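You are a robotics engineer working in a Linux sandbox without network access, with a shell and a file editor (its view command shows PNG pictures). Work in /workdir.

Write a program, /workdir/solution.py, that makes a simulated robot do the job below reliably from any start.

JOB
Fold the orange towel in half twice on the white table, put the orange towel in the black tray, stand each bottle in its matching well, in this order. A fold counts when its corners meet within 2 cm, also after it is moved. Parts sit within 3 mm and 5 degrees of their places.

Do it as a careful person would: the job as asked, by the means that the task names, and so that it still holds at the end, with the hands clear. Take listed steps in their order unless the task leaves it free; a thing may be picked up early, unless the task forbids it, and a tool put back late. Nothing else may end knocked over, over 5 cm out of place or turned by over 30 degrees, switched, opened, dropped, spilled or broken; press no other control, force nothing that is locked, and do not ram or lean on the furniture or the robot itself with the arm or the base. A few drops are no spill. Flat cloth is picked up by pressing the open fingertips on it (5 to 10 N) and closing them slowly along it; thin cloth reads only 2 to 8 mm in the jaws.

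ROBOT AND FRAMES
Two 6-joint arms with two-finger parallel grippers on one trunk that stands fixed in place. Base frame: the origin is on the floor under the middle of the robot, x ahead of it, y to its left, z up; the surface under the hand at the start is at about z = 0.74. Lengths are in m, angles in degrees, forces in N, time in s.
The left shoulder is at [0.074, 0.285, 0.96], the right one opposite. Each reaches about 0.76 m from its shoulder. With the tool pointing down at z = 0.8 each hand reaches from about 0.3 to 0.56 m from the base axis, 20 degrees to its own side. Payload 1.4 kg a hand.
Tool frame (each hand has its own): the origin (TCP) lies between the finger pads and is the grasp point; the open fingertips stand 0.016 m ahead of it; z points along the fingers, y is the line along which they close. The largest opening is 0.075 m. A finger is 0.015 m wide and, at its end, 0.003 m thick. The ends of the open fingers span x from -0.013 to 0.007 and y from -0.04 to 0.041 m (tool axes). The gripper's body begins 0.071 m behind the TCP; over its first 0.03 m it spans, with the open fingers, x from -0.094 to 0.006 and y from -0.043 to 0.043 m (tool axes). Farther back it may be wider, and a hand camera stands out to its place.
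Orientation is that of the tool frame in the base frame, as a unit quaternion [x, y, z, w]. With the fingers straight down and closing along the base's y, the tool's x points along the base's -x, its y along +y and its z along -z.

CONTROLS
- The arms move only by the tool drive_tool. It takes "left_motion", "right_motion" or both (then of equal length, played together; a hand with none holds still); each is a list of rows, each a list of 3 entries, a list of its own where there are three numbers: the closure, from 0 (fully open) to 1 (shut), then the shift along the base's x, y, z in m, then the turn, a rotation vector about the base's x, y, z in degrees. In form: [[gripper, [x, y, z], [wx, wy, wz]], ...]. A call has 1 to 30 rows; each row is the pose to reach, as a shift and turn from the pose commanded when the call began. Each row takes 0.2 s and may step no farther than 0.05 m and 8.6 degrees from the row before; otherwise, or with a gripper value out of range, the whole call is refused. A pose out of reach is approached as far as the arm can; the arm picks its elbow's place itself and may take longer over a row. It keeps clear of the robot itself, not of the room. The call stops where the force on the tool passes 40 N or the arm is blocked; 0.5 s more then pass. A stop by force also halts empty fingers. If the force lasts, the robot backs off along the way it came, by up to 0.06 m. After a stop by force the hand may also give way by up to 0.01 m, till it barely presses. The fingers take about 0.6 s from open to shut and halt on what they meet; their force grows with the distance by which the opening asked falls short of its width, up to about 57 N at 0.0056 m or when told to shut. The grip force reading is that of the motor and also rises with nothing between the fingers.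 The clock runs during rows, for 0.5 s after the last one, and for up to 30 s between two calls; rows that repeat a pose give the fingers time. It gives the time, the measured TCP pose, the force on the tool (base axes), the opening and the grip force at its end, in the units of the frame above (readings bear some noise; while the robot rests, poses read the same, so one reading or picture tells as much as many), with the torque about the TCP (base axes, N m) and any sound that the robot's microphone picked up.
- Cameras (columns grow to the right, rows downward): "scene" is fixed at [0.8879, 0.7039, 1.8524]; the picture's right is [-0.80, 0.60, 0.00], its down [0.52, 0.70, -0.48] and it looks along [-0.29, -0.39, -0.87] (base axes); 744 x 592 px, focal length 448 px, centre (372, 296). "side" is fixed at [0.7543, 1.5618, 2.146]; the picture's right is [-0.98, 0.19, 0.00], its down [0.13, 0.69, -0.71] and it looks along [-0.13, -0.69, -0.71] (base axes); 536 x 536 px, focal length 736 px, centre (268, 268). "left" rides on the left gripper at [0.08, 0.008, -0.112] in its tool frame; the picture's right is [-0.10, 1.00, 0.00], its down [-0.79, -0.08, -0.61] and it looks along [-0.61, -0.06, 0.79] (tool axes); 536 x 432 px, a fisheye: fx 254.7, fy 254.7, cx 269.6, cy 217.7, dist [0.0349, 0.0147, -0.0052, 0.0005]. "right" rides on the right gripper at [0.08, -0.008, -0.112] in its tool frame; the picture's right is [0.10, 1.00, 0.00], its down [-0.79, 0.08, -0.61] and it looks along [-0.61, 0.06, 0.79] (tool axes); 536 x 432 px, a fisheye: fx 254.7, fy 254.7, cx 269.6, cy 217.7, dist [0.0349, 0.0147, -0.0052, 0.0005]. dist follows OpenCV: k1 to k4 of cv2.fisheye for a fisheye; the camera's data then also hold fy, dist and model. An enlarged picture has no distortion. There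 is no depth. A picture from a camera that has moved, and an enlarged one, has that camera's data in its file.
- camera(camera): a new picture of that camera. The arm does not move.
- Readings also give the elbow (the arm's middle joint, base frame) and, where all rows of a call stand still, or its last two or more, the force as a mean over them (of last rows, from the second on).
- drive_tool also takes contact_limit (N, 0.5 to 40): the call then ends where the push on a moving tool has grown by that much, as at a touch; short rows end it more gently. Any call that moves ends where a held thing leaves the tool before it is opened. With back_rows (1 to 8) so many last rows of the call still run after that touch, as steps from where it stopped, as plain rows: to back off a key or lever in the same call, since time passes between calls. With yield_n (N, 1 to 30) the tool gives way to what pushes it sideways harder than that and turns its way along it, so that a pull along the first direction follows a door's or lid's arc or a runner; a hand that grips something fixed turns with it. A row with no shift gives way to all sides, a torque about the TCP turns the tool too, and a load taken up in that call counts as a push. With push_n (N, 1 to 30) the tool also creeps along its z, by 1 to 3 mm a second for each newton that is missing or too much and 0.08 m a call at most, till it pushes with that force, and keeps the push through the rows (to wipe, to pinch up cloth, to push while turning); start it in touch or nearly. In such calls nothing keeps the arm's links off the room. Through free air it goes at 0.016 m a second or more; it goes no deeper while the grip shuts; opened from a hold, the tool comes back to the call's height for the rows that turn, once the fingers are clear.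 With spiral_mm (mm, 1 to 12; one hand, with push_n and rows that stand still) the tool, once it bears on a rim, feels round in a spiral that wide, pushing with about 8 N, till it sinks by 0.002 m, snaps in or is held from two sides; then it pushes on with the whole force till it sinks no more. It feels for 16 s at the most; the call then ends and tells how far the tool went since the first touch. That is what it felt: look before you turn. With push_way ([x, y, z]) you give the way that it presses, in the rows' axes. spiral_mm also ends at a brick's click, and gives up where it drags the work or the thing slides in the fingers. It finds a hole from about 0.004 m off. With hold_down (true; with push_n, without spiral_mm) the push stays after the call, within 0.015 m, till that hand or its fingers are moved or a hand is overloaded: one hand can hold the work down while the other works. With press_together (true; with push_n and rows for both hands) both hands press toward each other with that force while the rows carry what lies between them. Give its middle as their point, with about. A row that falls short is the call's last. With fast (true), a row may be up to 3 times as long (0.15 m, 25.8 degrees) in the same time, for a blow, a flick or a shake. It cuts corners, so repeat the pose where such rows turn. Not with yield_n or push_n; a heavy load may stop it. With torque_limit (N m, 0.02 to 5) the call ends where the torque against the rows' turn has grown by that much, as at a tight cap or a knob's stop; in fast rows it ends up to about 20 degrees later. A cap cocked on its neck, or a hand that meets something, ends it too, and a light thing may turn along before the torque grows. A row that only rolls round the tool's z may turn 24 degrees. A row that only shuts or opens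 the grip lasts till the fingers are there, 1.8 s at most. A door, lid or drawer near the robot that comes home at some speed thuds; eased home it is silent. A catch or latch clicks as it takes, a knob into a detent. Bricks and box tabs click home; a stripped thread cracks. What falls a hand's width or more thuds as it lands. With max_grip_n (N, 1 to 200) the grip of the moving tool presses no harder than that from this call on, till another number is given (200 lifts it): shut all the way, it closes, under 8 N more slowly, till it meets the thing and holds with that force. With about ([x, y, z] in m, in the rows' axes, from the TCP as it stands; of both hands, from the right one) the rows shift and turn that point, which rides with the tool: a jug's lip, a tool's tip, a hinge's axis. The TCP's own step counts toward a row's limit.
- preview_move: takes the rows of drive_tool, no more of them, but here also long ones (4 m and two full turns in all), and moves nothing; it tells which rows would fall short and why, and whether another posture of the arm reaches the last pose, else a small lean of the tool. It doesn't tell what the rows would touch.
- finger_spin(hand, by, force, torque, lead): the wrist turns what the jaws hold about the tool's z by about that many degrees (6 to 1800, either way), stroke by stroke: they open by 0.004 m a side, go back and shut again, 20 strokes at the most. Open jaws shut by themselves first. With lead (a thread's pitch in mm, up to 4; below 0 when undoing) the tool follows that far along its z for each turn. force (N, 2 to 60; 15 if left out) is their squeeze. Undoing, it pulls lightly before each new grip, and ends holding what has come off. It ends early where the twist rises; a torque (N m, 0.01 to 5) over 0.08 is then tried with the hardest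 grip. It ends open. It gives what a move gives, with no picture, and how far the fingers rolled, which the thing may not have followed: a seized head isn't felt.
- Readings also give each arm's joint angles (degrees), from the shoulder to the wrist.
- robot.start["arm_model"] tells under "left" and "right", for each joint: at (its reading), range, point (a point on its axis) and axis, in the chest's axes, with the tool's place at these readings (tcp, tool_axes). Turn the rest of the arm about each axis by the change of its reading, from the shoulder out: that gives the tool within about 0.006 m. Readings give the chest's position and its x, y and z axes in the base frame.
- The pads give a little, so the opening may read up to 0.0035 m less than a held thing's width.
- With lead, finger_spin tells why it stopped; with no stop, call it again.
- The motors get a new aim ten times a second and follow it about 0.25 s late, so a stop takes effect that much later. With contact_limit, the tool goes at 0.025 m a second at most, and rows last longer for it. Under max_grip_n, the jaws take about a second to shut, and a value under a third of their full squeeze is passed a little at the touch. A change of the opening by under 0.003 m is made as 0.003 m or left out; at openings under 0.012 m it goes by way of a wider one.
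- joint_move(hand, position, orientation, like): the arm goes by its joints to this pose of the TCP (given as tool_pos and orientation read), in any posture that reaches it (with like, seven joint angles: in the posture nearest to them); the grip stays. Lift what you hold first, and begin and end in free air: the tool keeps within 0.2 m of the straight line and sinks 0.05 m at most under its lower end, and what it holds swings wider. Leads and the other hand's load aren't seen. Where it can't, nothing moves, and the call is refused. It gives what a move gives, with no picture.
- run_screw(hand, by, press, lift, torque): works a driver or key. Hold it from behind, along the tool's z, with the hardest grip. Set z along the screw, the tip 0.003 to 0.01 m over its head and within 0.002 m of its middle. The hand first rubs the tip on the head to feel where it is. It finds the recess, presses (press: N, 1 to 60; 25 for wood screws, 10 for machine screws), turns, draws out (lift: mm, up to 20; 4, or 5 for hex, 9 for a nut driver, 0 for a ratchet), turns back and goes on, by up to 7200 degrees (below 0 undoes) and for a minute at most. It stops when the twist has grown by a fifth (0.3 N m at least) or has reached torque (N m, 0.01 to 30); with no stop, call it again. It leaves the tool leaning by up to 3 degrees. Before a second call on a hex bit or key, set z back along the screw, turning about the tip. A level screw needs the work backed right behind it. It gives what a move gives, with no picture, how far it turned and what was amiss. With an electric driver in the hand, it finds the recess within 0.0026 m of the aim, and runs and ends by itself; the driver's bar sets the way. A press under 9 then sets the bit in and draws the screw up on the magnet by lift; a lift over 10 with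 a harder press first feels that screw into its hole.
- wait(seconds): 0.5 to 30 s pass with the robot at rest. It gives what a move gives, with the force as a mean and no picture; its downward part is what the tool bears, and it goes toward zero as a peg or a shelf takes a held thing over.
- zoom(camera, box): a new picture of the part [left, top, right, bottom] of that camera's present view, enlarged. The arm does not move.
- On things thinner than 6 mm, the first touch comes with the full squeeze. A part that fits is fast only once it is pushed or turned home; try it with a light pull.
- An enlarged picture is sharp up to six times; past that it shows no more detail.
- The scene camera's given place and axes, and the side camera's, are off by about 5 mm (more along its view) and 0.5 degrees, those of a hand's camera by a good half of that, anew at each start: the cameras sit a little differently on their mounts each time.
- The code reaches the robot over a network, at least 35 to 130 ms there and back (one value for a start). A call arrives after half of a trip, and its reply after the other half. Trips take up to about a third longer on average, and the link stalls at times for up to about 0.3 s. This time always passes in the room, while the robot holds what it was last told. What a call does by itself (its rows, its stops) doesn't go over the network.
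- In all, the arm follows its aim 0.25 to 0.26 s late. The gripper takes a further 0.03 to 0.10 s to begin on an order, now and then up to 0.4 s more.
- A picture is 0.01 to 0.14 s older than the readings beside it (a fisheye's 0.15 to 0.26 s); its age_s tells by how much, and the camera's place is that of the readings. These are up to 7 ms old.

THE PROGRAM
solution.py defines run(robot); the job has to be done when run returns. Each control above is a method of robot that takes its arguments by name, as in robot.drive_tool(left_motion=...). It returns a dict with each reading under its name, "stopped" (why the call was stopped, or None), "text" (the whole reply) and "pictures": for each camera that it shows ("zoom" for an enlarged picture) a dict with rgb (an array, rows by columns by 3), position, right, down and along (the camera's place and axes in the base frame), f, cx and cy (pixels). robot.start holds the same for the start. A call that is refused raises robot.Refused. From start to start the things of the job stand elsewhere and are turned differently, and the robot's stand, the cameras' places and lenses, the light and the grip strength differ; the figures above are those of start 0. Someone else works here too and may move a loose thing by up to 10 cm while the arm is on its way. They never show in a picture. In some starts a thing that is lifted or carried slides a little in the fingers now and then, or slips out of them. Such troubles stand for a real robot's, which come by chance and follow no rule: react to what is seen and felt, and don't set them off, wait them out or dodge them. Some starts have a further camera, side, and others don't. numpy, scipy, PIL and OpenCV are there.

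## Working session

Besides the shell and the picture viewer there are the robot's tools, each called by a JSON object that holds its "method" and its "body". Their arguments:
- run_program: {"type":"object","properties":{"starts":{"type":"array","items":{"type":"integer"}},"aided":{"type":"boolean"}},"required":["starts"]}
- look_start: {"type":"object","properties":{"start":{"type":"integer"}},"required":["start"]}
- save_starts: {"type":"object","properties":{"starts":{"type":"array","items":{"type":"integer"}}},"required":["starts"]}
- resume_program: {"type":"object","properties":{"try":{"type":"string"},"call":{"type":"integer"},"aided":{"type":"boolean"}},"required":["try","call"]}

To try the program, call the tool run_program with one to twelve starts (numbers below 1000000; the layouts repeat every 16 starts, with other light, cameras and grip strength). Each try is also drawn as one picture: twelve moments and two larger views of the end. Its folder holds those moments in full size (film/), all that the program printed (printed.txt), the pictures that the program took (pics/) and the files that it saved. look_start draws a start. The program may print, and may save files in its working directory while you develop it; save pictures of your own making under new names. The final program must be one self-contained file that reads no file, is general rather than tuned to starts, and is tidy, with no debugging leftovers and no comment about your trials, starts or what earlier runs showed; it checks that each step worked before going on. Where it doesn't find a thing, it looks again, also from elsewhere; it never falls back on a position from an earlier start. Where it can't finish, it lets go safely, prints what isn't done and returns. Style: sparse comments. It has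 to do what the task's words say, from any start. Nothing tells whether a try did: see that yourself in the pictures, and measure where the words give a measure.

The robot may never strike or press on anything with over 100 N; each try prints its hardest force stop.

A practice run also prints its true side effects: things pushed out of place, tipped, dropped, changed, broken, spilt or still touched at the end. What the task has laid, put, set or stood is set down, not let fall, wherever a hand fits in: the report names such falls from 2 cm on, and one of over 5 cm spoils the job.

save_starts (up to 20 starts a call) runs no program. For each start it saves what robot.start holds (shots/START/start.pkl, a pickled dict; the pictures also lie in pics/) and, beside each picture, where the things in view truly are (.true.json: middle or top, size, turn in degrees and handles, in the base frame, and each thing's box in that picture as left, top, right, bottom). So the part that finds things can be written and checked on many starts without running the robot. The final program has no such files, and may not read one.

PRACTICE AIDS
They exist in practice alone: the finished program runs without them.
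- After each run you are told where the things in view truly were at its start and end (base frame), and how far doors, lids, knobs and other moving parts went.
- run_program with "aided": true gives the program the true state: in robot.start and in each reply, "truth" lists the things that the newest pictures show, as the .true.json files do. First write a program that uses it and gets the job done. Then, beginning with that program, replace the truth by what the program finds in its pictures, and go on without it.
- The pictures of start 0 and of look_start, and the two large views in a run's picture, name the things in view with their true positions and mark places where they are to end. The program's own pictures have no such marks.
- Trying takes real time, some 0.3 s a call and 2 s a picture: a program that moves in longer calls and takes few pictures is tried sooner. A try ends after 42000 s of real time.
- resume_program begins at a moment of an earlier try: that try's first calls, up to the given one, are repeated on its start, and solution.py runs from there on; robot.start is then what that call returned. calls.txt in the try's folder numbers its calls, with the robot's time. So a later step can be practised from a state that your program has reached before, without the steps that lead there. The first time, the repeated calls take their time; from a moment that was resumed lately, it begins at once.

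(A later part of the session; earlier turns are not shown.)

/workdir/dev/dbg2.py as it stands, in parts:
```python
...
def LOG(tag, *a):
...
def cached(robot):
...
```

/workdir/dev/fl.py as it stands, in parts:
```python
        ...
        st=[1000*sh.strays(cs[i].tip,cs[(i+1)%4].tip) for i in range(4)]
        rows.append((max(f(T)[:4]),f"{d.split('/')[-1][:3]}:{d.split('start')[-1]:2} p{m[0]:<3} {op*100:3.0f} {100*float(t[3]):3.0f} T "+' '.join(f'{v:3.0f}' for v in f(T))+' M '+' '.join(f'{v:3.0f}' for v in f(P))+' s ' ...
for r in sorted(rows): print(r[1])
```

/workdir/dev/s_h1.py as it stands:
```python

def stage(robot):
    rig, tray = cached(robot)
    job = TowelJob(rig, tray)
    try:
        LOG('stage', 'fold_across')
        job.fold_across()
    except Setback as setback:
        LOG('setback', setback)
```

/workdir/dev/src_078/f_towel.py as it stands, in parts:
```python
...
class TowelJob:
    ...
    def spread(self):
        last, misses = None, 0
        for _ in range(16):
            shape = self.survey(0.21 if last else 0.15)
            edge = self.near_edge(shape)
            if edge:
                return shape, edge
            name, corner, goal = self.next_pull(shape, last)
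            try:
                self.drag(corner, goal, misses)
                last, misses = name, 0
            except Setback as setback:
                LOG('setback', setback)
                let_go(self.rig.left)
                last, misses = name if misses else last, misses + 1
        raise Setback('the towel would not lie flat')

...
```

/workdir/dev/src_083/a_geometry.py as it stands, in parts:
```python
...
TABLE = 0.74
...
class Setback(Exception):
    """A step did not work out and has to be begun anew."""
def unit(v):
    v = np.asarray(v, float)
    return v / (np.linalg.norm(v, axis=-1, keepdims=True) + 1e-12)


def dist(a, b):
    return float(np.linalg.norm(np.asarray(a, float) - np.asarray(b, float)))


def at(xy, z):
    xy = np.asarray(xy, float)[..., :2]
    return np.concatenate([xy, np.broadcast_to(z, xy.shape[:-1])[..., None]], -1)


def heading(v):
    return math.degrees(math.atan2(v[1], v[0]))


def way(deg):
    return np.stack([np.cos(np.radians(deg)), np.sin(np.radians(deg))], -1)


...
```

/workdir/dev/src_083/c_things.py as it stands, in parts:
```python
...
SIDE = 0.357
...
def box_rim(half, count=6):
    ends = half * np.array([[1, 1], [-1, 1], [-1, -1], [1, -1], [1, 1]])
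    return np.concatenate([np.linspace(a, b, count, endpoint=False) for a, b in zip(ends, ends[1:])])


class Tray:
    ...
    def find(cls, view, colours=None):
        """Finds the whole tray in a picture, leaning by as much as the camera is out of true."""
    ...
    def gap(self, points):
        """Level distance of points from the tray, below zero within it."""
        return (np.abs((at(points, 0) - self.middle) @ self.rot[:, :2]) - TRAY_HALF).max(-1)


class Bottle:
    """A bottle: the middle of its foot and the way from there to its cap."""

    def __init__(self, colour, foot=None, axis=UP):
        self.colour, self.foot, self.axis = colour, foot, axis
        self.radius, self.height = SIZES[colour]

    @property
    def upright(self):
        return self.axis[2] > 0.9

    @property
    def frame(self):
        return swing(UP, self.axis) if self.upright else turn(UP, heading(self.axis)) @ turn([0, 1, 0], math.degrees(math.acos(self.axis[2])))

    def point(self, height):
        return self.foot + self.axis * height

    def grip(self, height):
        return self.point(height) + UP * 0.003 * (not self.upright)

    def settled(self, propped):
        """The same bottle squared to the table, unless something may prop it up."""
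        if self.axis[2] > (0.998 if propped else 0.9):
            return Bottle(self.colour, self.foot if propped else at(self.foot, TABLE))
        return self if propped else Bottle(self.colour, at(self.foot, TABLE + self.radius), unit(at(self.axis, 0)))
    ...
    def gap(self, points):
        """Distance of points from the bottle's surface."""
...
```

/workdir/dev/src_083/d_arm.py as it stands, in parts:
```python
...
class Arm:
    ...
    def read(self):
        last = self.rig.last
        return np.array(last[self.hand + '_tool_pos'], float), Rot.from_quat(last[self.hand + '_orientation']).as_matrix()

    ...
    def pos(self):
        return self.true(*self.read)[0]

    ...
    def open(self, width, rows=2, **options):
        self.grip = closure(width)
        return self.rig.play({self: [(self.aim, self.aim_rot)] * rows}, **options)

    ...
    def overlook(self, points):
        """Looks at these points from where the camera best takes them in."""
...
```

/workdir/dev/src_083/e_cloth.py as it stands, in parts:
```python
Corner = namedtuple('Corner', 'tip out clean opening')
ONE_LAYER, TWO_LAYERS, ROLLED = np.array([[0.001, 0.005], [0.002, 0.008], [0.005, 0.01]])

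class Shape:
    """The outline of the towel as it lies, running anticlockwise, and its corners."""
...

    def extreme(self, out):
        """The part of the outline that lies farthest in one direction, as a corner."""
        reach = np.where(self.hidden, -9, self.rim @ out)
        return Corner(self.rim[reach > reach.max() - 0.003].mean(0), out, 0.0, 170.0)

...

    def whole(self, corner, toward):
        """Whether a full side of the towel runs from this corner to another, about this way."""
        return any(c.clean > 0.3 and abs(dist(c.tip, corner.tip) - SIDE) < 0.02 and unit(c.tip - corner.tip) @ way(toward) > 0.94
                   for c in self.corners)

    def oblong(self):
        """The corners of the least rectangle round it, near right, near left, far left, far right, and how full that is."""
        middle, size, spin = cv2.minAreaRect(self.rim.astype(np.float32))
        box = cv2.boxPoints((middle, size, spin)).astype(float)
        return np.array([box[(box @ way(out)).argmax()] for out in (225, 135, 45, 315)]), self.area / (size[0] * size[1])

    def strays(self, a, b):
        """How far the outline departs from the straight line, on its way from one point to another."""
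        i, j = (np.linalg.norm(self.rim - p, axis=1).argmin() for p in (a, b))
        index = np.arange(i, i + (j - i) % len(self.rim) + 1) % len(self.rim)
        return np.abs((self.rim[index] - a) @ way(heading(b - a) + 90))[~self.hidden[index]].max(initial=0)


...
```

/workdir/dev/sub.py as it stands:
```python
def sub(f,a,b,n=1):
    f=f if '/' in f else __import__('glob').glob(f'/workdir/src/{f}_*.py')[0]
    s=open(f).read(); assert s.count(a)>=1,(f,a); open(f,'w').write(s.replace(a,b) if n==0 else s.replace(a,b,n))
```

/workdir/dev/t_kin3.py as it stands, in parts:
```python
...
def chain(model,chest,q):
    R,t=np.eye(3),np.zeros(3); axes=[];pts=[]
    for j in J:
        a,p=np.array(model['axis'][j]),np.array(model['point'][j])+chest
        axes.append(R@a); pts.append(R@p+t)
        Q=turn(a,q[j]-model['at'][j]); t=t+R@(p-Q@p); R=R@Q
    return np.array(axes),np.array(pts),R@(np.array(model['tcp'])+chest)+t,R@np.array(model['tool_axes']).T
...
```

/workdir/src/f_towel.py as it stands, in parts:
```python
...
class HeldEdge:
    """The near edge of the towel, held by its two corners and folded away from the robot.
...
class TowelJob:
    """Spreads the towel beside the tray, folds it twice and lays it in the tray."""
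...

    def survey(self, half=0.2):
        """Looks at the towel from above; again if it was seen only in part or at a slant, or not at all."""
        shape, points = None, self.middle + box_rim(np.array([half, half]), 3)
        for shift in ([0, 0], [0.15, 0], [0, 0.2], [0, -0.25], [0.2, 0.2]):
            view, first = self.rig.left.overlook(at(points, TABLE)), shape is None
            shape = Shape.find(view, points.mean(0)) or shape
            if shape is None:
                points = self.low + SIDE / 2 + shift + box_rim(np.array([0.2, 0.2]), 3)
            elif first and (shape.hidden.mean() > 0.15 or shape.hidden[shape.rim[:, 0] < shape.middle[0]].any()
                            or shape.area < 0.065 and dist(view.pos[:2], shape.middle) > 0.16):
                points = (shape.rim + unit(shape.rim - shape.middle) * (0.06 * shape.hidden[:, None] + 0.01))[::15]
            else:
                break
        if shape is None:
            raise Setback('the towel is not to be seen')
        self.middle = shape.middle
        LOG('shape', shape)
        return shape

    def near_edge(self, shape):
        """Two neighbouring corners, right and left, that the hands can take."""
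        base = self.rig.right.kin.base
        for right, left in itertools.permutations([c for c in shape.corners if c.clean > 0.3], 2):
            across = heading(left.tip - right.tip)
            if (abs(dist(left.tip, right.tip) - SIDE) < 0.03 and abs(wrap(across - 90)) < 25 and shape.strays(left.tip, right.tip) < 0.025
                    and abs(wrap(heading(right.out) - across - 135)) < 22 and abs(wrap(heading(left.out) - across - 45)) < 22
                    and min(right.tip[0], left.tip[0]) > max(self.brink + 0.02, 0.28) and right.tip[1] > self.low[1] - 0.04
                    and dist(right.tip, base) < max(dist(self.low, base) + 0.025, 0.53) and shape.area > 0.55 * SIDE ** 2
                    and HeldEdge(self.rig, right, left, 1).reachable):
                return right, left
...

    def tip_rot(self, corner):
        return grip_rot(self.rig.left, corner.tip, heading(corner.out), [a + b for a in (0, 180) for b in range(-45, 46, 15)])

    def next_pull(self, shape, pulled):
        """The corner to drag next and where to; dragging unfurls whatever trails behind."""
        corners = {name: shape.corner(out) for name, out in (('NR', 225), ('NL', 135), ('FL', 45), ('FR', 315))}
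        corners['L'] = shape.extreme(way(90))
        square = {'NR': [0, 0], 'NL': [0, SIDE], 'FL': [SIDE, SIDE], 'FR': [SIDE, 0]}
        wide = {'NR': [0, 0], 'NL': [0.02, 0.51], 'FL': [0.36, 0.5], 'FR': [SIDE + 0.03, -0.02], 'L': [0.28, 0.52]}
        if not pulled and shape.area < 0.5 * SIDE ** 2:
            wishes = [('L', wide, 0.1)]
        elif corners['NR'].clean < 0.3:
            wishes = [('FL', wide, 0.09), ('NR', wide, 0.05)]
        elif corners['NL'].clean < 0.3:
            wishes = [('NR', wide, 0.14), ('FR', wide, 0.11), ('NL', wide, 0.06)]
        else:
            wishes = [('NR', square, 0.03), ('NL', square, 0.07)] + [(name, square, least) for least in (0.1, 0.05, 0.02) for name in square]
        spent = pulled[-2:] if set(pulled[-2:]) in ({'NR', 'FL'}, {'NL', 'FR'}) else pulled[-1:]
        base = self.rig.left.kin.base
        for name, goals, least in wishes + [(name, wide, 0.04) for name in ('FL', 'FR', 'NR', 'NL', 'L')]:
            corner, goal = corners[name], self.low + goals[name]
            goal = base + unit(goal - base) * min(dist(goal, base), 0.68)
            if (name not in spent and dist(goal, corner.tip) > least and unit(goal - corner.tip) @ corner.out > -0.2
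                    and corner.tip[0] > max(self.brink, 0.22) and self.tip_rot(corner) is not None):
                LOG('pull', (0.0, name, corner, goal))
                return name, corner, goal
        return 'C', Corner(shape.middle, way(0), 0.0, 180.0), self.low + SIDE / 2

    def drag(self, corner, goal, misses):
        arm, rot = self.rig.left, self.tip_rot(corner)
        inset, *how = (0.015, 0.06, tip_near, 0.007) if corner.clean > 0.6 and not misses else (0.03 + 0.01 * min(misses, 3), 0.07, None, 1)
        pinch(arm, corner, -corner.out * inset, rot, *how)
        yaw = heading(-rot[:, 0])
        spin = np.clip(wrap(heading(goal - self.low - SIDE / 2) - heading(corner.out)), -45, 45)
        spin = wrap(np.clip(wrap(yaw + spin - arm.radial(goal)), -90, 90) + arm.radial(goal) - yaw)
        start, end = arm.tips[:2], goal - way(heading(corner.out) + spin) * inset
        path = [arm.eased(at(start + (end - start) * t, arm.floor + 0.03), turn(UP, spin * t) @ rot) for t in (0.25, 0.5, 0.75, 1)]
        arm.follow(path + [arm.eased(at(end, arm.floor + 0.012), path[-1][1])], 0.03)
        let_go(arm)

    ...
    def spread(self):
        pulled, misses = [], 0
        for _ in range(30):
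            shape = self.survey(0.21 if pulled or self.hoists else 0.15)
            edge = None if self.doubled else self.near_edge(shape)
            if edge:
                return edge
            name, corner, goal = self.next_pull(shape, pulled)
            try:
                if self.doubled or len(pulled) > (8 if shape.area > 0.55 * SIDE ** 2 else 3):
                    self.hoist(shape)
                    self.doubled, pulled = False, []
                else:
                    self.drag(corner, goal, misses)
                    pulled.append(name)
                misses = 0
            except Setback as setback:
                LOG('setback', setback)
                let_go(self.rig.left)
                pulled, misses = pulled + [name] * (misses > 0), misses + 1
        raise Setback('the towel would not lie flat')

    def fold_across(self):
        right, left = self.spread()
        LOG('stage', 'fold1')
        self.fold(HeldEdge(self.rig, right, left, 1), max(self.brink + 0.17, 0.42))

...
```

```bash
cd /workdir && python3 - <<'E'
exec(open('dev/sub.py').read())
sub('e', """    def whole(self, corner, toward):
        \"\"\"Whether a full side of the towel runs from this corner to another, about this way.\"\"\"
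        return any(c.clean > 0.3 and abs(dist(c.tip, corner.tip) - SIDE) < 0.02 and unit(c.tip - corner.tip) @ way(toward) > 0.94
                   for c in self.corners)
""", """    @property
    def quad(self):
        return {name: self.corner(out) for name, out in DIAGONALS.items()}

    @property
    def flat(self):
        \"\"\"Whether it shows four square corners a full side apart, with straight edges between them.\"\"\"
        corners = list(self.quad.values())
        return all(a.clean > 0.25 and abs(dist(a.tip, b.tip) - SIDE) < 0.033 and self.strays(b.tip, a.tip) < 0.017
                   for a, b in zip(corners, corners[1:] + corners[:1]))
""")
sub('e', """ONE_LAYER, TWO""", """DIAGONALS = {'NR': 225, 'NL': 135, 'FL': 45, 'FR': 315}
ONE_LAYER, TWO""")
s=open('src/f_towel.py').read()
a=s.index("    def survey("); b=s.index("    def tip_rot(")
s=s[:a]+'''    def survey(self, half=0.2):
        """Looks at the towel from above; again if it was seen only in part or at a slant, or not at all."""
        shape, points = None, self.middle + box_rim(np.array([half, half]), 3)
        for shift in ([0, 0], [0.15, 0], [0, 0.2], [0, -0.25], [0.2, 0.2]):
            view, first = self.rig.left.overlook(at(points, TABLE)), shape is None
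            shape = Shape.find(view, points.mean(0)) or shape
            if shape is None:
                points = self.low + SIDE / 2 + shift + box_rim(np.array([0.2, 0.2]), 3)
            elif first and shape.area > 0.75 * SIDE ** 2 and any(c.clean < 0.3 and shape.masked(c.tip) for c in shape.quad.values()):
                points = np.concatenate([tip + box_rim(np.array([0.02, 0.02]), 1) for tip in shape.oblong()[0]])
            elif first and (shape.hidden.mean() > 0.15 or shape.hidden[shape.rim[:, 0] < shape.middle[0]].any()
                            or shape.area < 0.065 and dist(view.pos[:2], shape.middle) > 0.16):
                points = (shape.rim + unit(shape.rim - shape.middle) * (0.06 * shape.hidden[:, None] + 0.01))[::15]
            else:
                break
        if shape is None:
            raise Setback('the towel is not to be seen')
        self.middle = shape.middle
        LOG('shape', shape)
        return shape

    def ready(self, shape):
        """Whether the towel lies flat with its near corners where the hands can take them."""
        right, left, base = shape.quad['NR'], shape.quad['NL'], self.rig.right.kin.base
        return (shape.flat and abs(heading(left.tip - right.tip) - 90) < 22 and right.tip[1] > self.low[1] - 0.042
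                and min(right.tip[0], left.tip[0]) > max(self.brink + 0.02, 0.275)
                and dist(right.tip, base) < max(dist(self.low, base) + 0.025, 0.545) and HeldEdge(self.rig, right, left, 1).reachable)

'''+s[b:]
a=s.index("    def next_pull("); b=s.index("    def drag(")
s=s[:a]+'''    def unfurling(self, shape, pulled):
        """Corners worth dragging while the towel is rumpled, each with its goal, the best first."""
        corners = dict(shape.quad, L=shape.extreme(way(90)))
        goals = {'NR': [0, 0.035], 'NL': [0.02, 0.51], 'FL': [0.36, 0.5], 'FR': [SIDE + 0.03, 0.02], 'L': [0.28, 0.52]}
        if not pulled and shape.area < 0.5 * SIDE ** 2:
            wishes = [('L', 0.1)]
        elif corners['NR'].clean < 0.3:
            wishes = [('FL', 0.09), ('NR', 0.05)]
        elif corners['NL'].clean < 0.3:
            wishes = [('NR', 0.14), ('FR', 0.09), ('NL', 0.06)]
        else:
            wishes = [('NR', 0.06), ('FR', 0.09), ('NL', 0.12)]
        spent = pulled[-2:] if set(pulled[-2:]) in ({'NR', 'FL'}, {'NL', 'FR'}) else pulled[-1:]
        for name, least in wishes + [(name, 0.04) for name in ('FL', 'FR', 'NR', 'NL', 'L')]:
            corner, goal = corners[name], self.low + goals[name]
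            if name not in spent and dist(goal, corner.tip) > least and unit(goal - corner.tip) @ corner.out > -0.2:
                yield name, corner, goal

    def tautening(self, shape, pulled):
        """As unfurling, for a towel that is nearly flat; it is drawn only about along a diagonal, as any other pull pleats it."""
        corners, pulls = shape.quad, []
        across = dict(zip(corners, np.roll([c.tip for c in corners.values()], 2, 0)))
        lacks = {name: SIDE * 2 ** 0.5 - 0.015 - dist(c.tip, across[name]) for name, c in corners.items()}
        for name, corner in corners.items():
            if corner.clean > 0.25 and name not in pulled[-1:] and (shape.flat or lacks[name] > max(lacks.values()) - 0.008):
                out = unit(corner.tip - across[name])
                place = self.low + [0.015, 0] + SIDE / 2 * (1 + 2 ** 0.5 * way(DIAGONALS[name]))
                along = max((place - corner.tip) @ out, 0.03 if shape.flat else 0.035 + max(lacks[name], 0.01) * 0.8)
                aside = np.clip((place - corner.tip) @ way(heading(out) + 90), -0.7 * along, 0.7 * along)
                goal = corner.tip + along * out + aside * way(heading(out) + 90)
                pulls.append((dist(goal, place) + 0.05 * pulled[-4:].count(name), name, corner, goal))
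        return [pull[1:] for pull in sorted(pulls, key=lambda pull: pull[0])]

    def next_pull(self, shape, pulled):
        """The corner to drag next and where to; dragging unfurls whatever trails behind."""
        base = self.rig.left.kin.base
        nearly = shape.area > 0.78 * SIDE ** 2 and sum(c.clean > 0.25 for c in shape.quad.values()) > 2
        for name, corner, goal in itertools.chain(self.tautening(shape, pulled) if nearly else [], self.unfurling(shape, pulled)):
            goal = base + unit(goal - base) * min(dist(goal, base), 0.7)
            if (corner.tip[0] > max(self.brink, 0.22) and goal[0] > max(self.brink + 0.01, 0.26) and self.tray.gap(goal) > 0.015
                    and self.tip_rot(corner) is not None):
                LOG('pull', (0.0, name, corner, goal))
                return name, corner, goal
        return 'C', Corner(shape.middle, way(0), 0.0, 180.0), self.low + SIDE / 2

'''+s[b:]
open('src/f_towel.py','w').write(s)
sub('f', """            edge = None if self.doubled else self.near_edge(shape)
            if edge:
                return edge
""", """            if self.ready(shape):
                return shape.quad['NR'], shape.quad['NL']
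""")
sub('f', "len(pulled) > (8 if shape.area > 0.55 * SIDE ** 2 else 3)", "len(pulled) > (14 if shape.area > 0.55 * SIDE ** 2 else 6)")
sub('e', """    def extreme(self, out):""", """    def masked(self, point):
        return (np.linalg.norm(self.rim[self.hidden] - point, axis=1) < 0.05).any()

    def extreme(self, out):""")
open('dev/s_h1.py','w').write('''

def stage(robot):
    rig, tray = cached(robot)
    job = TowelJob(rig, tray)
    try:
        LOG('stage', 'fold_across')
        job.fold_across()
        LOG('stage', 'check')
        shape = job.survey(0.17)
        box = shape.oblong()[0]
        LOG('oblong', sorted([dist(box[0], box[1]), dist(box[0], box[3])]), shape.oblong()[1], heading(box[1] - box[0]))
        LOG('snap', rig, at(shape.middle, 0.75), 0.23)
    except Setback as setback:
        LOG('setback', setback)
''')
sub('f', "for _ in range(30):", "for _ in range(16):")
E
grep -n "\.whole(" src/*.py; python3 - <<'E'
import re
s=open('/workdir/dev/fl.py').read()
s=s.replace("""for c in cs)))""","""for c in cs)+(' FLAT' if sh.flat else '')))""")
open('/workdir/dev/fl.py','w').write(s)
E
python3 dev/fl.py 083 084 | awk '{print $1,$2,$3,$NF}' | tr '\n' ';'; dev/mk.sh h1
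```

```text
083:3 p16 99 FLAT;083:5 p12 99 FLAT;083:10 p15 99 FLAT;083:8 p16 99 FLAT;084:0 p18 99 FLAT;084:0 p11 99 9;083:4 p20 97 FLAT;084:2 p22 98 FLAT;083:6 p22 98 9;083:3 p19 96 FLAT;084:0 p21 96 FLAT;083:11 p16 97 FLAT;083:7 p22 98 FLAT;083:5 p9 93 0;083:10 p11 93 0;083:4 p16 96 FLAT;083:3 p25 93 9;084:0 p14 91 0;083:4 p13 91 9;083:13 p25 91 9;083:6 p19 93 0;083:7 p19 87 9;084:2 p25 90 5;084:2 p18 94 0;084:0 p8 94 2;083:3 p13 90 0;083:0 p109 87 9;083:2 p43 92 9;083:3 p10 88 9;083:2 p46 93 9;083:2 p40 92 9;083:4 p8 87 2;083:0 p8 89 4;083:8 p12 87 0;083:6 p67 90 0;083:6 p74 89 9;083:2 p8 87 8;083:6 p70 86 0;2008 solution.py
```

{"method": "run_program", "body": {"starts": [0,1,2,3,5,7,9,11,12,13,14,15], "aided": true}}

```text
start 0: the program ran to its end; ended at 187 s after 132 calls; force stops 0; side effects: none; picture: runs/085_start0/film.png
truly, at the start (base frame, m): orange towel middle [0.423, 0.229, 0.76], its own corners [[0.398, 0.278, 0.743], [0.293, 0.218, 0.743], [0.557, 0.095, 0.746], [0.434, 0.325, 0.747]], 35% lying open; white table top [0.55, 0.065, 0.74], turned -90.0 degrees; black tray top [0.37, -0.158, 0.744], turned -90.0 degrees; glaze bottle middle [0.266, -0.332, 0.795], turned 4.0 degrees; polish bottle middle [0.383, -0.345, 0.795], turned -53.0 degrees; sealant bottle middle [0.661, -0.224, 0.79], turned -32.0 degrees; compound bottle middle [0.274, -0.435, 0.79], turned 103.0 degrees; wax bottle middle [0.682, -0.352, 0.785], turned -171.0 degrees; black tray middle [0.37, -0.125, 0.755], turned -90.0 degrees
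truly, at the end (base frame, m): orange towel middle [0.342, 0.253, 0.746], its own corners [[0.431, 0.418, 0.757], [0.425, 0.073, 0.754], [0.427, 0.078, 0.749], [0.431, 0.429, 0.744]], 50% lying open; white table top [0.55, 0.065, 0.74], turned -90.0 degrees; black tray top [0.37, -0.158, 0.744], turned -90.0 degrees; glaze bottle middle [0.266, -0.332, 0.795], turned 4.0 degrees; polish bottle middle [0.383, -0.345, 0.795], turned -53.0 degrees; sealant bottle middle [0.661, -0.224, 0.79], turned -32.0 degrees; compound bottle middle [0.274, -0.435, 0.79], turned 103.0 degrees; wax bottle middle [0.682, -0.352, 0.785], turned -171.0 degrees; black tray middle [0.37, -0.125, 0.755], turned -90.0 degrees

start 1: the program ran to its end; ended at 470 s after 311 calls; force stops 0; side effects: none; picture: runs/085_start1/film.png
truly, at the start (base frame, m): orange towel middle [0.506, 0.284, 0.761], its own corners [[0.497, 0.341, 0.743], [0.38, 0.297, 0.743], [0.609, 0.182, 0.745], [0.541, 0.387, 0.744]], 31% lying open; white table top [0.6, 0.065, 0.74], turned -90.0 degrees; black tray top [0.42, -0.158, 0.744], turned -90.0 degrees; glaze bottle middle [0.331, -0.355, 0.795], turned 174.0 degrees; polish bottle middle [0.449, -0.423, 0.795], turned 26.0 degrees; sealant bottle middle [0.375, -0.418, 0.79], turned -113.0 degrees; compound bottle middle [0.449, -0.331, 0.79], turned 153.0 degrees; wax bottle middle [0.698, -0.322, 0.785], turned 121.0 degrees; black tray middle [0.42, -0.125, 0.755], turned -90.0 degrees
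truly, at the end (base frame, m): orange towel middle [0.362, 0.245, 0.746], its own corners [[0.434, 0.416, 0.755], [0.453, 0.07, 0.759], [0.456, 0.075, 0.743], [0.443, 0.427, 0.743]], 52% lying open; white table top [0.6, 0.065, 0.74], turned -90.0 degrees; black tray top [0.42, -0.158, 0.744], turned -90.0 degrees; glaze bottle middle [0.331, -0.355, 0.795], turned 174.0 degrees; polish bottle middle [0.449, -0.423, 0.795], turned 26.0 degrees; sealant bottle middle [0.375, -0.418, 0.79], turned -113.0 degrees; compound bottle middle [0.449, -0.331, 0.79], turned 153.0 degrees; wax bottle middle [0.698, -0.322, 0.785], turned 121.0 degrees; black tray middle [0.42, -0.125, 0.755], turned -90.0 degrees

start 2: the program ran to its end; ended at 285 s after 195 calls; force stops 0; side effects: none; picture: runs/085_start2/film.png
truly, at the start (base frame, m): orange towel middle [0.401, 0.299, 0.761], its own corners [[0.381, 0.376, 0.743], [0.305, 0.28, 0.743], [0.555, 0.202, 0.746], [0.42, 0.399, 0.753]], 31% lying open; white table top [0.5, 0.165, 0.74], turned -90.0 degrees; black tray top [0.32, -0.058, 0.744], turned -90.0 degrees; glaze bottle middle [0.23, -0.24, 0.795], turned -153.0 degrees; polish bottle middle [0.319, -0.304, 0.795], turned 35.0 degrees; sealant bottle middle [0.592, -0.2, 0.79], turned -62.0 degrees; compound bottle middle [0.459, -0.337, 0.79], turned 74.0 degrees; wax bottle middle [0.611, -0.043, 0.785], turned -3.0 degrees; black tray middle [0.32, -0.025, 0.755], turned -90.0 degrees; timing belt middle [0.38, -0.685, 0.751], turned 0.0 degrees; brown kit box lid flap middle [0.335, -0.791, 0.741], turned to 0.0 degrees (shut 90.0, open 0.0)
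truly, at the end (base frame, m): orange towel middle [0.35, 0.367, 0.746], its own corners [[0.433, 0.538, 0.756], [0.43, 0.19, 0.754], [0.439, 0.193, 0.743], [0.436, 0.544, 0.746]], 52% lying open; white table top [0.5, 0.165, 0.74], turned -90.0 degrees; black tray top [0.32, -0.058, 0.744], turned -90.0 degrees; glaze bottle middle [0.23, -0.24, 0.795], turned -153.0 degrees; polish bottle middle [0.319, -0.304, 0.795], turned 35.0 degrees; sealant bottle middle [0.592, -0.2, 0.79], turned -62.0 degrees; compound bottle middle [0.459, -0.337, 0.79], turned 74.0 degrees; wax bottle middle [0.611, -0.043, 0.785], turned -3.0 degrees; timing belt middle [0.38, -0.685, 0.751], turned 0.0 degrees
truly, parts that move: brown kit box lid flap turns from 90 (shut) to 0 (open) degrees: 0 at the start, 0 to 0 on the way, 0 at the end

start 3: the program ran to its end; ended at 205 s after 145 calls; force stops 0; side effects: none; picture: runs/085_start3/film.png
truly, at the start (base frame, m): orange towel middle [0.486, 0.254, 0.76], its own corners [[0.396, 0.308, 0.743], [0.38, 0.19, 0.743], [0.67, 0.215, 0.745], [0.472, 0.356, 0.745]], 33% lying open; white table top [0.6, 0.065, 0.74], turned -90.0 degrees; black tray top [0.42, -0.158, 0.744], turned -90.0 degrees; glaze bottle middle [0.506, -0.456, 0.795], turned -60.0 degrees; polish bottle middle [0.4, -0.483, 0.795], turned 138.0 degrees; sealant bottle middle [0.682, -0.286, 0.79], turned 160.0 degrees; compound bottle middle [0.368, -0.352, 0.79], turned 158.0 degrees; wax bottle middle [0.59, -0.333, 0.785], turned 37.0 degrees; black tray middle [0.42, -0.125, 0.755], turned -90.0 degrees; timing belt middle [0.48, -0.785, 0.751], turned 0.0 degrees; brown kit box lid flap middle [0.435, -0.891,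 0.741], turned to 0.0 degrees (shut 90.0, open 0.0)
truly, at the end (base frame, m): orange towel middle [0.373, 0.26, 0.746], its own corners [[0.469, 0.423, 0.752], [0.445, 0.078, 0.753], [0.449, 0.081, 0.749], [0.472, 0.434, 0.743]], 52% lying open; white table top [0.6, 0.065, 0.74], turned -90.0 degrees; black tray top [0.42, -0.158, 0.744], turned -90.0 degrees; glaze bottle middle [0.506, -0.456, 0.795], turned -60.0 degrees; polish bottle middle [0.4, -0.483, 0.795], turned 138.0 degrees; sealant bottle middle [0.682, -0.286, 0.79], turned 160.0 degrees; compound bottle middle [0.368, -0.352, 0.79], turned 158.0 degrees; wax bottle middle [0.59, -0.333, 0.785], turned 37.0 degrees; black tray middle [0.42, -0.125, 0.755], turned -90.0 degrees
truly, parts that move: brown kit box lid flap turns from 90 (shut) to 0 (open) degrees: 0 at the start, 0 to 0 on the way, 0 at the end

start 5: the program ran to its end; ended at 185 s after 121 calls; force stops 0; side effects: none; picture: runs/085_start5/film.png
truly, at the start (base frame, m): orange towel middle [0.368, 0.237, 0.761], its own corners [[0.336, 0.307, 0.743], [0.25, 0.215, 0.743], [0.524, 0.147, 0.746], [0.393, 0.35, 0.746]], 30% lying open; white table top [0.5, 0.015, 0.74], turned -90.0 degrees; black tray top [0.32, -0.208, 0.744], turned -90.0 degrees; glaze bottle middle [0.297, -0.411, 0.795], turned -22.0 degrees; polish bottle middle [0.202, -0.494, 0.795], turned -43.0 degrees; sealant bottle middle [0.614, -0.326, 0.79], turned 104.0 degrees; compound bottle middle [0.535, -0.355, 0.79], turned 24.0 degrees; wax bottle middle [0.464, -0.414, 0.785], turned -92.0 degrees; black tray middle [0.32, -0.175, 0.755], turned -90.0 degrees; timing belt middle [0.38, -0.835, 0.751], turned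 0.0 degrees
truly, at the end (base frame, m): orange towel middle [0.342, 0.199, 0.746], its own corners [[0.439, 0.359, 0.755], [0.414, 0.013, 0.752], [0.419, 0.018, 0.748], [0.436, 0.374, 0.743]], 52% lying open; white table top [0.5, 0.015, 0.74], turned -90.0 degrees; black tray top [0.32, -0.208, 0.744], turned -90.0 degrees; glaze bottle middle [0.297, -0.411, 0.795], turned -22.0 degrees; polish bottle middle [0.202, -0.494, 0.795], turned -43.0 degrees; sealant bottle middle [0.614, -0.326, 0.79], turned 104.0 degrees; compound bottle middle [0.535, -0.355, 0.79], turned 24.0 degrees; wax bottle middle [0.464, -0.414, 0.785], turned -92.0 degrees; black tray middle [0.32, -0.175, 0.755], turned -90.0 degrees

start 7: the program ran to its end; ended at 191 s after 132 calls; force stops 0; side effects: none; picture: runs/085_start7/film.png
truly, at the start (base frame, m): orange towel middle [0.398, 0.407, 0.759], its own corners [[0.324, 0.462, 0.743], [0.294, 0.348, 0.743], [0.573, 0.357, 0.745], [0.408, 0.523, 0.743]], 31% lying open; white table top [0.55, 0.115, 0.74], turned -90.0 degrees; black tray top [0.37, -0.108, 0.744], turned -90.0 degrees; glaze bottle middle [0.327, -0.305, 0.795], turned 20.0 degrees; polish bottle middle [0.395, -0.37, 0.795], turned 10.0 degrees; sealant bottle middle [0.257, -0.414, 0.79], turned 83.0 degrees; compound bottle middle [0.481, -0.403, 0.79], turned 16.0 degrees; wax bottle middle [0.638, -0.307, 0.785], turned 86.0 degrees; black tray middle [0.37, -0.075, 0.755], turned -90.0 degrees
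truly, at the end (base frame, m): orange towel middle [0.335, 0.29, 0.747], its own corners [[0.364, 0.46, 0.756], [0.368, 0.108, 0.773], [0.421, 0.114, 0.75], [0.428, 0.467, 0.744]], 51% lying open; white table top [0.55, 0.115, 0.74], turned -90.0 degrees; black tray top [0.37, -0.108, 0.744], turned -90.0 degrees; glaze bottle middle [0.327, -0.305, 0.795], turned 20.0 degrees; polish bottle middle [0.395, -0.37, 0.795], turned 10.0 degrees; sealant bottle middle [0.257, -0.414, 0.79], turned 83.0 degrees; compound bottle middle [0.481, -0.403, 0.79], turned 16.0 degrees; wax bottle middle [0.638, -0.307, 0.785], turned 86.0 degrees; black tray middle [0.37, -0.075, 0.755], turned -90.0 degrees; timing belt middle [0.43, -0.735, 0.751], turned 0.0 degrees

start 9: the program ran to its end; ended at 546 s after 366 calls; force stops 0; side effects: none; picture: runs/085_start9/film.png
truly, at the start (base frame, m): orange towel middle [0.547, 0.208, 0.759], its own corners [[0.536, 0.275, 0.744], [0.444, 0.196, 0.743], [0.683, 0.078, 0.745], [0.569, 0.313, 0.745]], 33% lying open; white table top [0.65, 0.015, 0.74], turned -90.0 degrees; black tray top [0.47, -0.208, 0.744], turned -90.0 degrees; glaze bottle middle [0.366, -0.401, 0.795], turned -32.0 degrees; polish bottle middle [0.578, -0.475, 0.795], turned -21.0 degrees; sealant bottle middle [0.5, -0.46, 0.79], turned -180.0 degrees; compound bottle middle [0.461, -0.383, 0.79], turned -35.0 degrees; wax bottle middle [0.689, -0.463, 0.785], turned 178.0 degrees; black tray middle [0.47, -0.175, 0.755], turned -90.0 degrees
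truly, at the end (base frame, m): orange towel middle [0.519, 0.229, 0.754], its own corners [[0.551, 0.215, 0.743], [0.353, 0.073, 0.75], [0.487, 0.152, 0.743], [0.585, 0.313, 0.743]], 41% lying open; white table top [0.65, 0.015, 0.74], turned -90.0 degrees; black tray top [0.47, -0.208, 0.744], turned -90.0 degrees; glaze bottle middle [0.366, -0.401, 0.795], turned -32.0 degrees; polish bottle middle [0.578, -0.475, 0.795], turned -21.0 degrees; sealant bottle middle [0.5, -0.46, 0.79], turned -180.0 degrees; compound bottle middle [0.461, -0.383, 0.79], turned -35.0 degrees; wax bottle middle [0.689, -0.463, 0.785], turned 178.0 degrees; black tray middle [0.47, -0.175, 0.755], turned -90.0 degrees

start 11: the program ran to its end; ended at 237 s after 159 calls; force stops 0; side effects: none; picture: runs/085_start11/film.png
truly, at the start (base frame, m): orange towel middle [0.482, 0.33, 0.759], its own corners [[0.441, 0.406, 0.744], [0.368, 0.296, 0.743], [0.646, 0.242, 0.745], [0.479, 0.433, 0.747]], 32% lying open; white table top [0.65, 0.115, 0.74], turned -90.0 degrees; black tray top [0.47, -0.108, 0.744], turned -90.0 degrees; glaze bottle middle [0.496, -0.403, 0.795], turned -163.0 degrees; polish bottle middle [0.49, -0.294, 0.795], turned -110.0 degrees; sealant bottle middle [0.338, -0.301, 0.79], turned 148.0 degrees; compound bottle middle [0.413, -0.314, 0.79], turned 54.0 degrees; wax bottle middle [0.42, -0.432, 0.785], turned 91.0 degrees; black tray middle [0.47, -0.075, 0.755], turned -90.0 degrees
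truly, at the end (base frame, m): orange towel middle [0.395, 0.309, 0.747], its own corners [[0.414, 0.48, 0.755], [0.426, 0.126, 0.763], [0.486, 0.135, 0.75], [0.48, 0.487, 0.744]], 51% lying open; white table top [0.65, 0.115, 0.74], turned -90.0 degrees; black tray top [0.47, -0.108, 0.744], turned -90.0 degrees; glaze bottle middle [0.496, -0.403, 0.795], turned -163.0 degrees; polish bottle middle [0.49, -0.294, 0.795], turned -110.0 degrees; sealant bottle middle [0.338, -0.301, 0.79], turned 148.0 degrees; compound bottle middle [0.413, -0.314, 0.79], turned 54.0 degrees; wax bottle middle [0.42, -0.432, 0.785], turned 91.0 degrees; black tray middle [0.47, -0.075, 0.755], turned -90.0 degrees

start 12: the program ran to its end; ended at 221 s after 148 calls; force stops 0; side effects: none; picture: runs/085_start12/film.png
truly, at the start (base frame, m): orange towel middle [0.568, 0.34, 0.758], its own corners [[0.517, 0.393, 0.743], [0.452, 0.284, 0.743], [0.734, 0.286, 0.746], [0.581, 0.444, 0.743]], 36% lying open; white table top [0.65, 0.115, 0.74], turned -90.0 degrees; black tray top [0.47, -0.108, 0.744], turned -90.0 degrees; glaze bottle middle [0.397, -0.325, 0.795], turned 175.0 degrees; polish bottle middle [0.549, -0.28, 0.795], turned -102.0 degrees; sealant bottle middle [0.729, -0.203, 0.79], turned 67.0 degrees; compound bottle middle [0.321, -0.295, 0.79], turned -160.0 degrees; wax bottle middle [0.527, -0.355, 0.785], turned 179.0 degrees; black tray middle [0.47, -0.075, 0.755], turned -90.0 degrees; timing belt middle [0.53, -0.735, 0.751], turned 0.0 degrees; brown kit box lid flap middle [0.485, -0.841, 0.741], turned to 0.0 degrees (shut 90.0, open 0.0); brown kit box left lid wing middle [0.374, -0.943, 0.741], turned to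 0.0 degrees (shut 90.0, open 0.0)
truly, at the end (base frame, m): orange towel middle [0.43, 0.305, 0.746], its own corners [[0.523, 0.468, 0.756], [0.503, 0.12, 0.756], [0.503, 0.125, 0.748], [0.521, 0.477, 0.745]], 51% lying open; white table top [0.65, 0.115, 0.74], turned -90.0 degrees; black tray top [0.47, -0.108, 0.744], turned -90.0 degrees; glaze bottle middle [0.397, -0.325, 0.795], turned 175.0 degrees; polish bottle middle [0.549, -0.28, 0.795], turned -102.0 degrees; sealant bottle middle [0.729, -0.203, 0.79], turned 67.0 degrees; compound bottle middle [0.321, -0.295, 0.79], turned -160.0 degrees; wax bottle middle [0.527, -0.355, 0.785], turned 179.0 degrees; black tray middle [0.47, -0.075, 0.755], turned -90.0 degrees
truly, parts that move: brown kit box lid flap turns from 90 (shut) to 0 (open) degrees: 0 at the start, 0 to 0 on the way, 0 at the end; brown kit box left lid wing turns from 90 (shut) to 0 (open) degrees: 0 at the start, 0 to 0 on the way, 0 at the end

start 13: the program ran to its end; ended at 485 s after 299 calls; force stops 0; side effects: none; picture: runs/085_start13/film.png
truly, at the start (base frame, m): orange towel middle [0.463, 0.168, 0.761], its own corners [[0.446, 0.237, 0.743], [0.363, 0.152, 0.743], [0.596, 0.103, 0.743], [0.467, 0.261, 0.757]], 29% lying open; white table top [0.65, 0.015, 0.74], turned -90.0 degrees; black tray top [0.47, -0.208, 0.744], turned -90.0 degrees; glaze bottle middle [0.339, -0.383, 0.795], turned 102.0 degrees; polish bottle middle [0.507, -0.378, 0.795], turned -86.0 degrees; sealant bottle middle [0.317, -0.462, 0.79], turned 25.0 degrees; compound bottle middle [0.4, -0.479, 0.79], turned -57.0 degrees; wax bottle middle [0.639, -0.391, 0.785], turned -43.0 degrees;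 black tray middle [0.47, -0.175, 0.755], turned -90.0 degrees
truly, at the end (base frame, m): orange towel middle [0.523, 0.228, 0.754], its own corners [[0.719, 0.336, 0.744], [0.521, 0.175, 0.743], [0.384, 0.04, 0.774], [0.556, 0.179, 0.743]], 42% lying open; white table top [0.65, 0.015, 0.74], turned -90.0 degrees; black tray top [0.47, -0.208, 0.744], turned -90.0 degrees; glaze bottle middle [0.339, -0.383, 0.795], turned 102.0 degrees; polish bottle middle [0.507, -0.378, 0.795], turned -86.0 degrees; sealant bottle middle [0.317, -0.462, 0.79], turned 25.0 degrees; compound bottle middle [0.4, -0.479, 0.79], turned -57.0 degrees; wax bottle middle [0.639, -0.391, 0.785], turned -43.0 degrees; black tray middle [0.47, -0.175, 0.755], turned -90.0 degrees

start 14: the program ran to its end; ended at 457 s after 307 calls; force stops 0; side effects: none; picture: runs/085_start14/film.png
truly, at the start (base frame, m): orange towel middle [0.505, 0.301, 0.761], its own corners [[0.462, 0.36, 0.743], [0.394, 0.252, 0.743], [0.676, 0.253, 0.745], [0.519, 0.42, 0.744]], 30% lying open; white table top [0.65, 0.115, 0.74], turned -90.0 degrees; black tray top [0.47, -0.108, 0.744], turned -90.0 degrees; glaze bottle middle [0.437, -0.388, 0.795], turned -154.0 degrees; polish bottle middle [0.514, -0.387, 0.795], turned -126.0 degrees; sealant bottle middle [0.534, -0.306, 0.79], turned -42.0 degrees; compound bottle middle [0.339, -0.334, 0.79], turned 60.0 degrees; wax bottle middle [0.788, -0.207, 0.785], turned 98.0 degrees; black tray middle [0.47, -0.075, 0.755], turned -90.0 degrees
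truly, at the end (base frame, m): orange towel middle [0.513, 0.307, 0.754], its own corners [[0.505, 0.271, 0.749], [0.578, 0.422, 0.743], [0.534, 0.242, 0.743], [0.378, 0.137, 0.743]], 40% lying open; white table top [0.65, 0.115, 0.74], turned -90.0 degrees; black tray top [0.47, -0.108, 0.744], turned -90.0 degrees; glaze bottle middle [0.437, -0.388, 0.795], turned -154.0 degrees; polish bottle middle [0.514, -0.387, 0.795], turned -126.0 degrees; sealant bottle middle [0.534, -0.306, 0.79], turned -42.0 degrees; compound bottle middle [0.339, -0.334, 0.79], turned 60.0 degrees; wax bottle middle [0.788, -0.207, 0.785], turned 98.0 degrees; black tray middle [0.47, -0.075, 0.755], turned -90.0 degrees

start 15: the program ran to its end; ended at 223 s after 154 calls; force stops 0; side effects: none; picture: runs/085_start15/film.png
truly, at the start (base frame, m): orange towel middle [0.442, 0.337, 0.759], its own corners [[0.431, 0.39, 0.743], [0.325, 0.319, 0.743], [0.594, 0.226, 0.747], [0.461, 0.445, 0.745]], 34% lying open; white table top [0.55, 0.115, 0.74], turned -90.0 degrees; black tray top [0.37, -0.108, 0.744], turned -90.0 degrees; glaze bottle middle [0.284, -0.402, 0.795], turned 40.0 degrees; polish bottle middle [0.578, -0.117, 0.795], turned 149.0 degrees; sealant bottle middle [0.736, -0.26, 0.79], turned 174.0 degrees; compound bottle middle [0.405, -0.394, 0.79], turned 57.0 degrees; wax bottle middle [0.394, -0.316, 0.785], turned 118.0 degrees; black tray middle [0.37, -0.075, 0.755], turned -90.0 degrees
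truly, at the end (base frame, m): orange towel middle [0.355, 0.307, 0.746], its own corners [[0.442, 0.477, 0.753], [0.437, 0.129, 0.754], [0.439, 0.13, 0.743], [0.44, 0.484, 0.744]], 53% lying open; white table top [0.55, 0.115, 0.74], turned -90.0 degrees; black tray top [0.37, -0.108, 0.744], turned -90.0 degrees; glaze bottle middle [0.284, -0.402, 0.795], turned 40.0 degrees; polish bottle middle [0.578, -0.117, 0.795], turned 149.0 degrees; sealant bottle middle [0.736, -0.26, 0.79], turned 174.0 degrees; compound bottle middle [0.405, -0.394, 0.79], turned 57.0 degrees; wax bottle middle [0.394, -0.316, 0.785], turned 118.0 degrees; timing belt middle [0.43, -0.735, 0.751], turned 0.0 degrees; black tray middle [0.37, -0.075, 0.755], turned -90.0 degrees
```

```bash
cd /workdir && W=200 python3 dev/sum.py 085 | grep -v "fold1:" | paste -s | sed 's/== /\n/g'; python3 dev/pl.py 085 | awk '/^==/{p=($2~/start(1|9|13|14)$/)} p'
```

```text
085_start0	  2/p0 fold_across: 35 L 69 NR 93 FR 00	  125/p27 check: 50 (184 363) 945 89 (427 78 749) (-2 -5 5) (431 429 744) (0 -11 13)	
085_start1	  2/p0 fold_across: 31 L 68 NR 89 FR 93 NL 88 FL 94 FR 93 NL 88 NR 91 FR 92 NL 87 FL 95 FR 95 NR 99	  304/p58 check: 52 (180 372) 939 93 (456 75 743) (-3 -5 16) (443 427 743) (-9 -11 12)	
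085_start2	  2/p0 fold_across: 31 L 57 NR 65 FR 91 NL 88 FR 96 FL 99 NR 98	  188/p37 check: 52 (181 366) 956 90 (439 193 743) (-9 -3 11) (436 544 746) (-3 -6 10)	
085_start3	  2/p0 fold_across: 33 L 63 NR 81 FR 86 FL 98	  138/p28 check: 52 (179 366) 959 89 (449 81 749) (-4 -3 4) (472 434 743) (-3 -11 9)	
085_start5	  2/p0 fold_across: 30 L 66 NR 88 FR 98	  114/p25 check: 52 (184 364) 937 87 (419 18 748) (-5 -5 4) (436 374 743) (3 -15 12)	
085_start7	  2/p0 fold_across: 31 L !12 towel is not where it was; 31 L 52 NR 75 FR 99	  125/p27 check: 51 (178 378) 925 88 (421 114 750) (-53 -6 23) (428 467 744) (-64 -7 12)	
085_start9	  36/p11 fold_across: 33 L 74 NR 91 FR 94 NL 89 FL 98 FR 96 NR 99 NL 93 FL 97 NR 96 NL 93 FL 96 NL 92 FL 98 NR 97 NL hoist !366 towel would not lie flat;	
085_start11	  2/p0 fold_across: 32 L 57 NR 81 NL 84 FR 93 NR 98	  152/p30 check: 51 (181 385) 924 91 (486 135 750) (-60 -9 13) (480 487 744) (-66 -7 11)	
085_start12	  2/p0 fold_across: 36 L 74 NR 92 FR 99 NR 97	  141/p29 check: 51 (181 371) 944 90 (503 125 748) (0 -5 8) (521 477 745) (2 -9 11)	
085_start13	  2/p0 fold_across: 29 L 54 NR 69 FL 74 NL 82 NR 76 FL 79 NL 84 NR 81 FL 80 NL 88 NR 83 FL 84 NL 91 NR 91 FR 96 NR hoist !299 towel would not lie flat;	
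085_start14	  2/p0 fold_across: 30 L 53 NR 78 NL 93 FR 97 NR 98 NL 95 L 74 NR 65 FR 88 NL 98 FR 96 NR 94 NL 96 FR 93 L 95 NL hoist !307 towel would not lie flat;	
085_start15	  36/p11 fold_across: 34 L 78 NR 92 FR 99	  147/p35 check: 53 (176 361) 958 92 (439 130 743) (-2 -1 11) (440 484 744) (2 -7 9)
== 085_start1
 p2   31 232 293 141 101 |321 311 NR[380 297] h21  -> L c0.0 off48 len236 ang-62
 p4   68  28 275  13  15 |172  94 NR[343 397] h33  -> NR c1.0 off1 len287 ang65
 p7   89   9 118   0  12 |  6 100 NR[305 100] h78  -> FR c1.0 off6 len76 ang-9
 p11  93   3  80   5   8 | 16  54 NR[323  84] h80  -> NL c1.0 off35 len61 ang19
 p14  88  23  96   0   2 | 38  52 NR[292 130] h82  -> FL c1.0 off9 len75 ang-35
 p18  94   3  77   5   1 |  3  61 NR[294 144] h76  -> FR c1.0 off20 len82 ang1
 p22  93   7  69   5  12 | 15  53 NR[324 121] h76  -> NL c1.0 off29 len67 ang36
 p25  88  33  95  -2   5 | 38  58 NR[298 156] h80  -> NR c1.0 off1 len83 ang35
 p28  91  10  84  -2   8 |  1  74 NR[277  68] h84  -> FR c1.0 off12 len80 ang16
 p31  92   5  75   4  13 | 16  54 NR[327  42] h88  -> NL c1.0 off37 len72 ang-33
 p34  87  35  94   1  -1 | 40  57 NR[260 133] h79  -> FL c1.0 off11 len78 ang-35
 p38  95   6  72   3  -1 |  1  59 NR[264 145] h73  -> FR c1.0 off14 len86 ang26
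 p42  95   6  38   5  14 | 15  29 NR[325 103] h84  -> NR c1.0 off2 len53 ang24
 p45  99  17   1  -3  13 | -3  23 NR[304  59] h91
== 085_start9
 p13  33 236 307  96  90 |334 259 NR[444 196] h41  -> L c0.0 off6 len251 ang32
 p15  74  89 221  23   5 |109 183 NR[431 212] h69  -> NR c1.0 off10 len166 ang5
 p19  91  68  79   3  14 | -6 146 NR[354  61] h80  -> FR c0.9 off17 len99 ang-32
 p23  94  42  36  30  20 | 18  74 NR[374  31] h84  -> NL c0.0 off31 len167 ang-33
 p26  89  18  52  15   8 | 46  22 NR[282 239] h72  -> FL c1.0 off21 len85 ang-36
 p30  98  -2  15  17   4 |  1  25 NR[291 256] h66  -> FR c0.4 off3 len132 ang17
 p32  96  -1  -0  25  24 | 19  16 NR[370 131] h74  -> NR c1.0 off7 len76 ang36
 p35  99  13  -1   4  12 | -2  23 NR[327  75] h78  -> NL c1.0 off9 len53 ang36
 p38  93  22  33   2   6 | 30  15 NR[320  91] h81  -> FL c1.0 off23 len68 ang-22
 p44  97  -2  16  15   4 | -3  27 NR[348 117] h76  -> NR c1.0 off5 len52 ang35
 p47  96  12   2   8  15 | -7  34 NR[327  75] h81  -> NL c1.0 off8 len36 ang35
 p50  93  25  15   0   7 | 18  16 NR[323  84] h86  -> FL c1.0 off23 len64 ang-35
 p55  96  -2  19  15   7 | -6  35 NR[346 118] h75  -> NL c1.0 off14 len69 ang36
 p58  92  24  18   2   8 | 27  11 NR[340 141] h85  -> FL c1.0 off24 len61 ang-37
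 p62  98  -2  12  13   9 |  1  23 NR[365 165] h79  -> NR c1.0 off6 len89 ang35
 p65  97  14  -1   9  14 | -5  32 NR[338  87] h87  -> NL c1.0 off7 len116 ang-54
== 085_start13
 p2   29 238 325 153 119 |354 304 NR[363 152] h46  -> L c0.0 off41 len362 ang-87
 p5   54  46 124 264  31 |116 245 NR[597 148] h115  -> NR c1.0 off11 len248 ang-56
 p8   69   2  97 134  18 | 57 135 NR[360  79] h80  -> FL c0.0 off43 len103 ang23
 p10  74  11  68 112  19 | 50 107 NR[451 113] h95  -> NL c1.0 off2 len87 ang-39
 p13  82   9  56 104   3 | 86  45 NR[398 187] h91  -> NR c1.0 off8 len165 ang39
 p16  76  17  46 105  23 | 60  78 NR[394  28] h103  -> FL c0.0 off50 len122 ang-25
 p18  79   2  48 125   9 | 58  80 NR[439 112] h95  -> NL c1.0 off7 len77 ang-46
 p21  84  12  27 103   0 | 77  29 NR[395 188] h91  -> NR c1.0 off7 len155 ang40
 p24  81  19  21  69  21 | 34  60 NR[378  39] h102  -> FL c0.0 off30 len113 ang-19
 p26  80   1  33  93  12 | 34  70 NR[435 115] h94  -> NL c1.0 off3 len75 ang-42
 p29  88  13  24  83   0 | 63  24 NR[393 186] h90  -> NR c1.0 off8 len145 ang36
 p32  83  21  14  60  21 | 28  55 NR[372  50] h100  -> FL c0.0 off26 len90 ang-4
 p34  84   2  33  74  11 | 27  61 NR[419 110] h94  -> NL c0.9 off6 len78 ang-54
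 p37  91  15  26  51  -0 | 49  17 NR[375 191] h88  -> NR c1.0 off7 len128 ang36
 p40  91  19   3  14  21 |  0  42 NR[356  67] h98  -> FR c1.0 off21 len112 ang-33
 p45  96  -0   3  20  15 | 27  -0 NR[393  22] h89  -> NR c1.0 off7 len54 ang-13
== 085_start14
 p2   30 229 274 128  75 |296 266 NR[394 252] h58  -> L c0.0 off23 len251 ang8
 p4   53 130 132 148  14 |142 163 NR[519 312] h101  -> NR c1.0 off16 len218 ang-18
 p8   78  49  87  35   3 | 55  74 NR[350 169] h86  -> NL c1.0 off15 len157 ang-58
 p11  93  16  38   4   0 | 31  11 NR[307 310] h70  -> FR c0.9 off20 len105 ang35
 p14  97   0   8   8  12 | 24  -3 NR[374 205] h83  -> NR c1.0 off18 len55 ang35
 p17  98  15   1   0   9 |  3  15 NR[343 165] h84  -> NL c1.0 off20 len35 ang31
 p20  95  18  32  -0  -0 | 25  12 NR[337 177] h84  -> L c0.0 off36 len283 ang-106
 p22  74   3  18 185   3 | 58 102 NR[614 181] h132  -> NR c1.0 off18 len245 ang-77
 p25  65  40  18 174   8 | 52 120 NR[375 176] h92  -> FR c0.0 off17 len175 ang-46
 p27  88   1   8 107  12 | 75  21 NR[382 151] h81  -> NL c1.0 off25 len137 ang-11
 p31  98   9   6   2   1 | 21  -8 NR[315 284] h73  -> FR c0.7 off19 len98 ang32
 p36  96   1   3  15  12 | 30  -6 NR[397 160] h82  -> NR c1.0 off18 len73 ang24
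 p39  94  22  -0   2  18 |  3  27 NR[343 116] h81  -> NL c1.0 off20 len57 ang-4
 p42  96  20  17  -1  -2 | 25   0 NR[313 172] h80  -> FR c1.0 off15 len37 ang34
 p46  93   1   7  19  15 | 32  -1 NR[365 107] h84  -> L c0.0 off16 len305 ang-89
 p48  95   1  21   9  11 | -7  37 NR[571 153] h122  -> NL c1.0 off19 len37 ang-35
```

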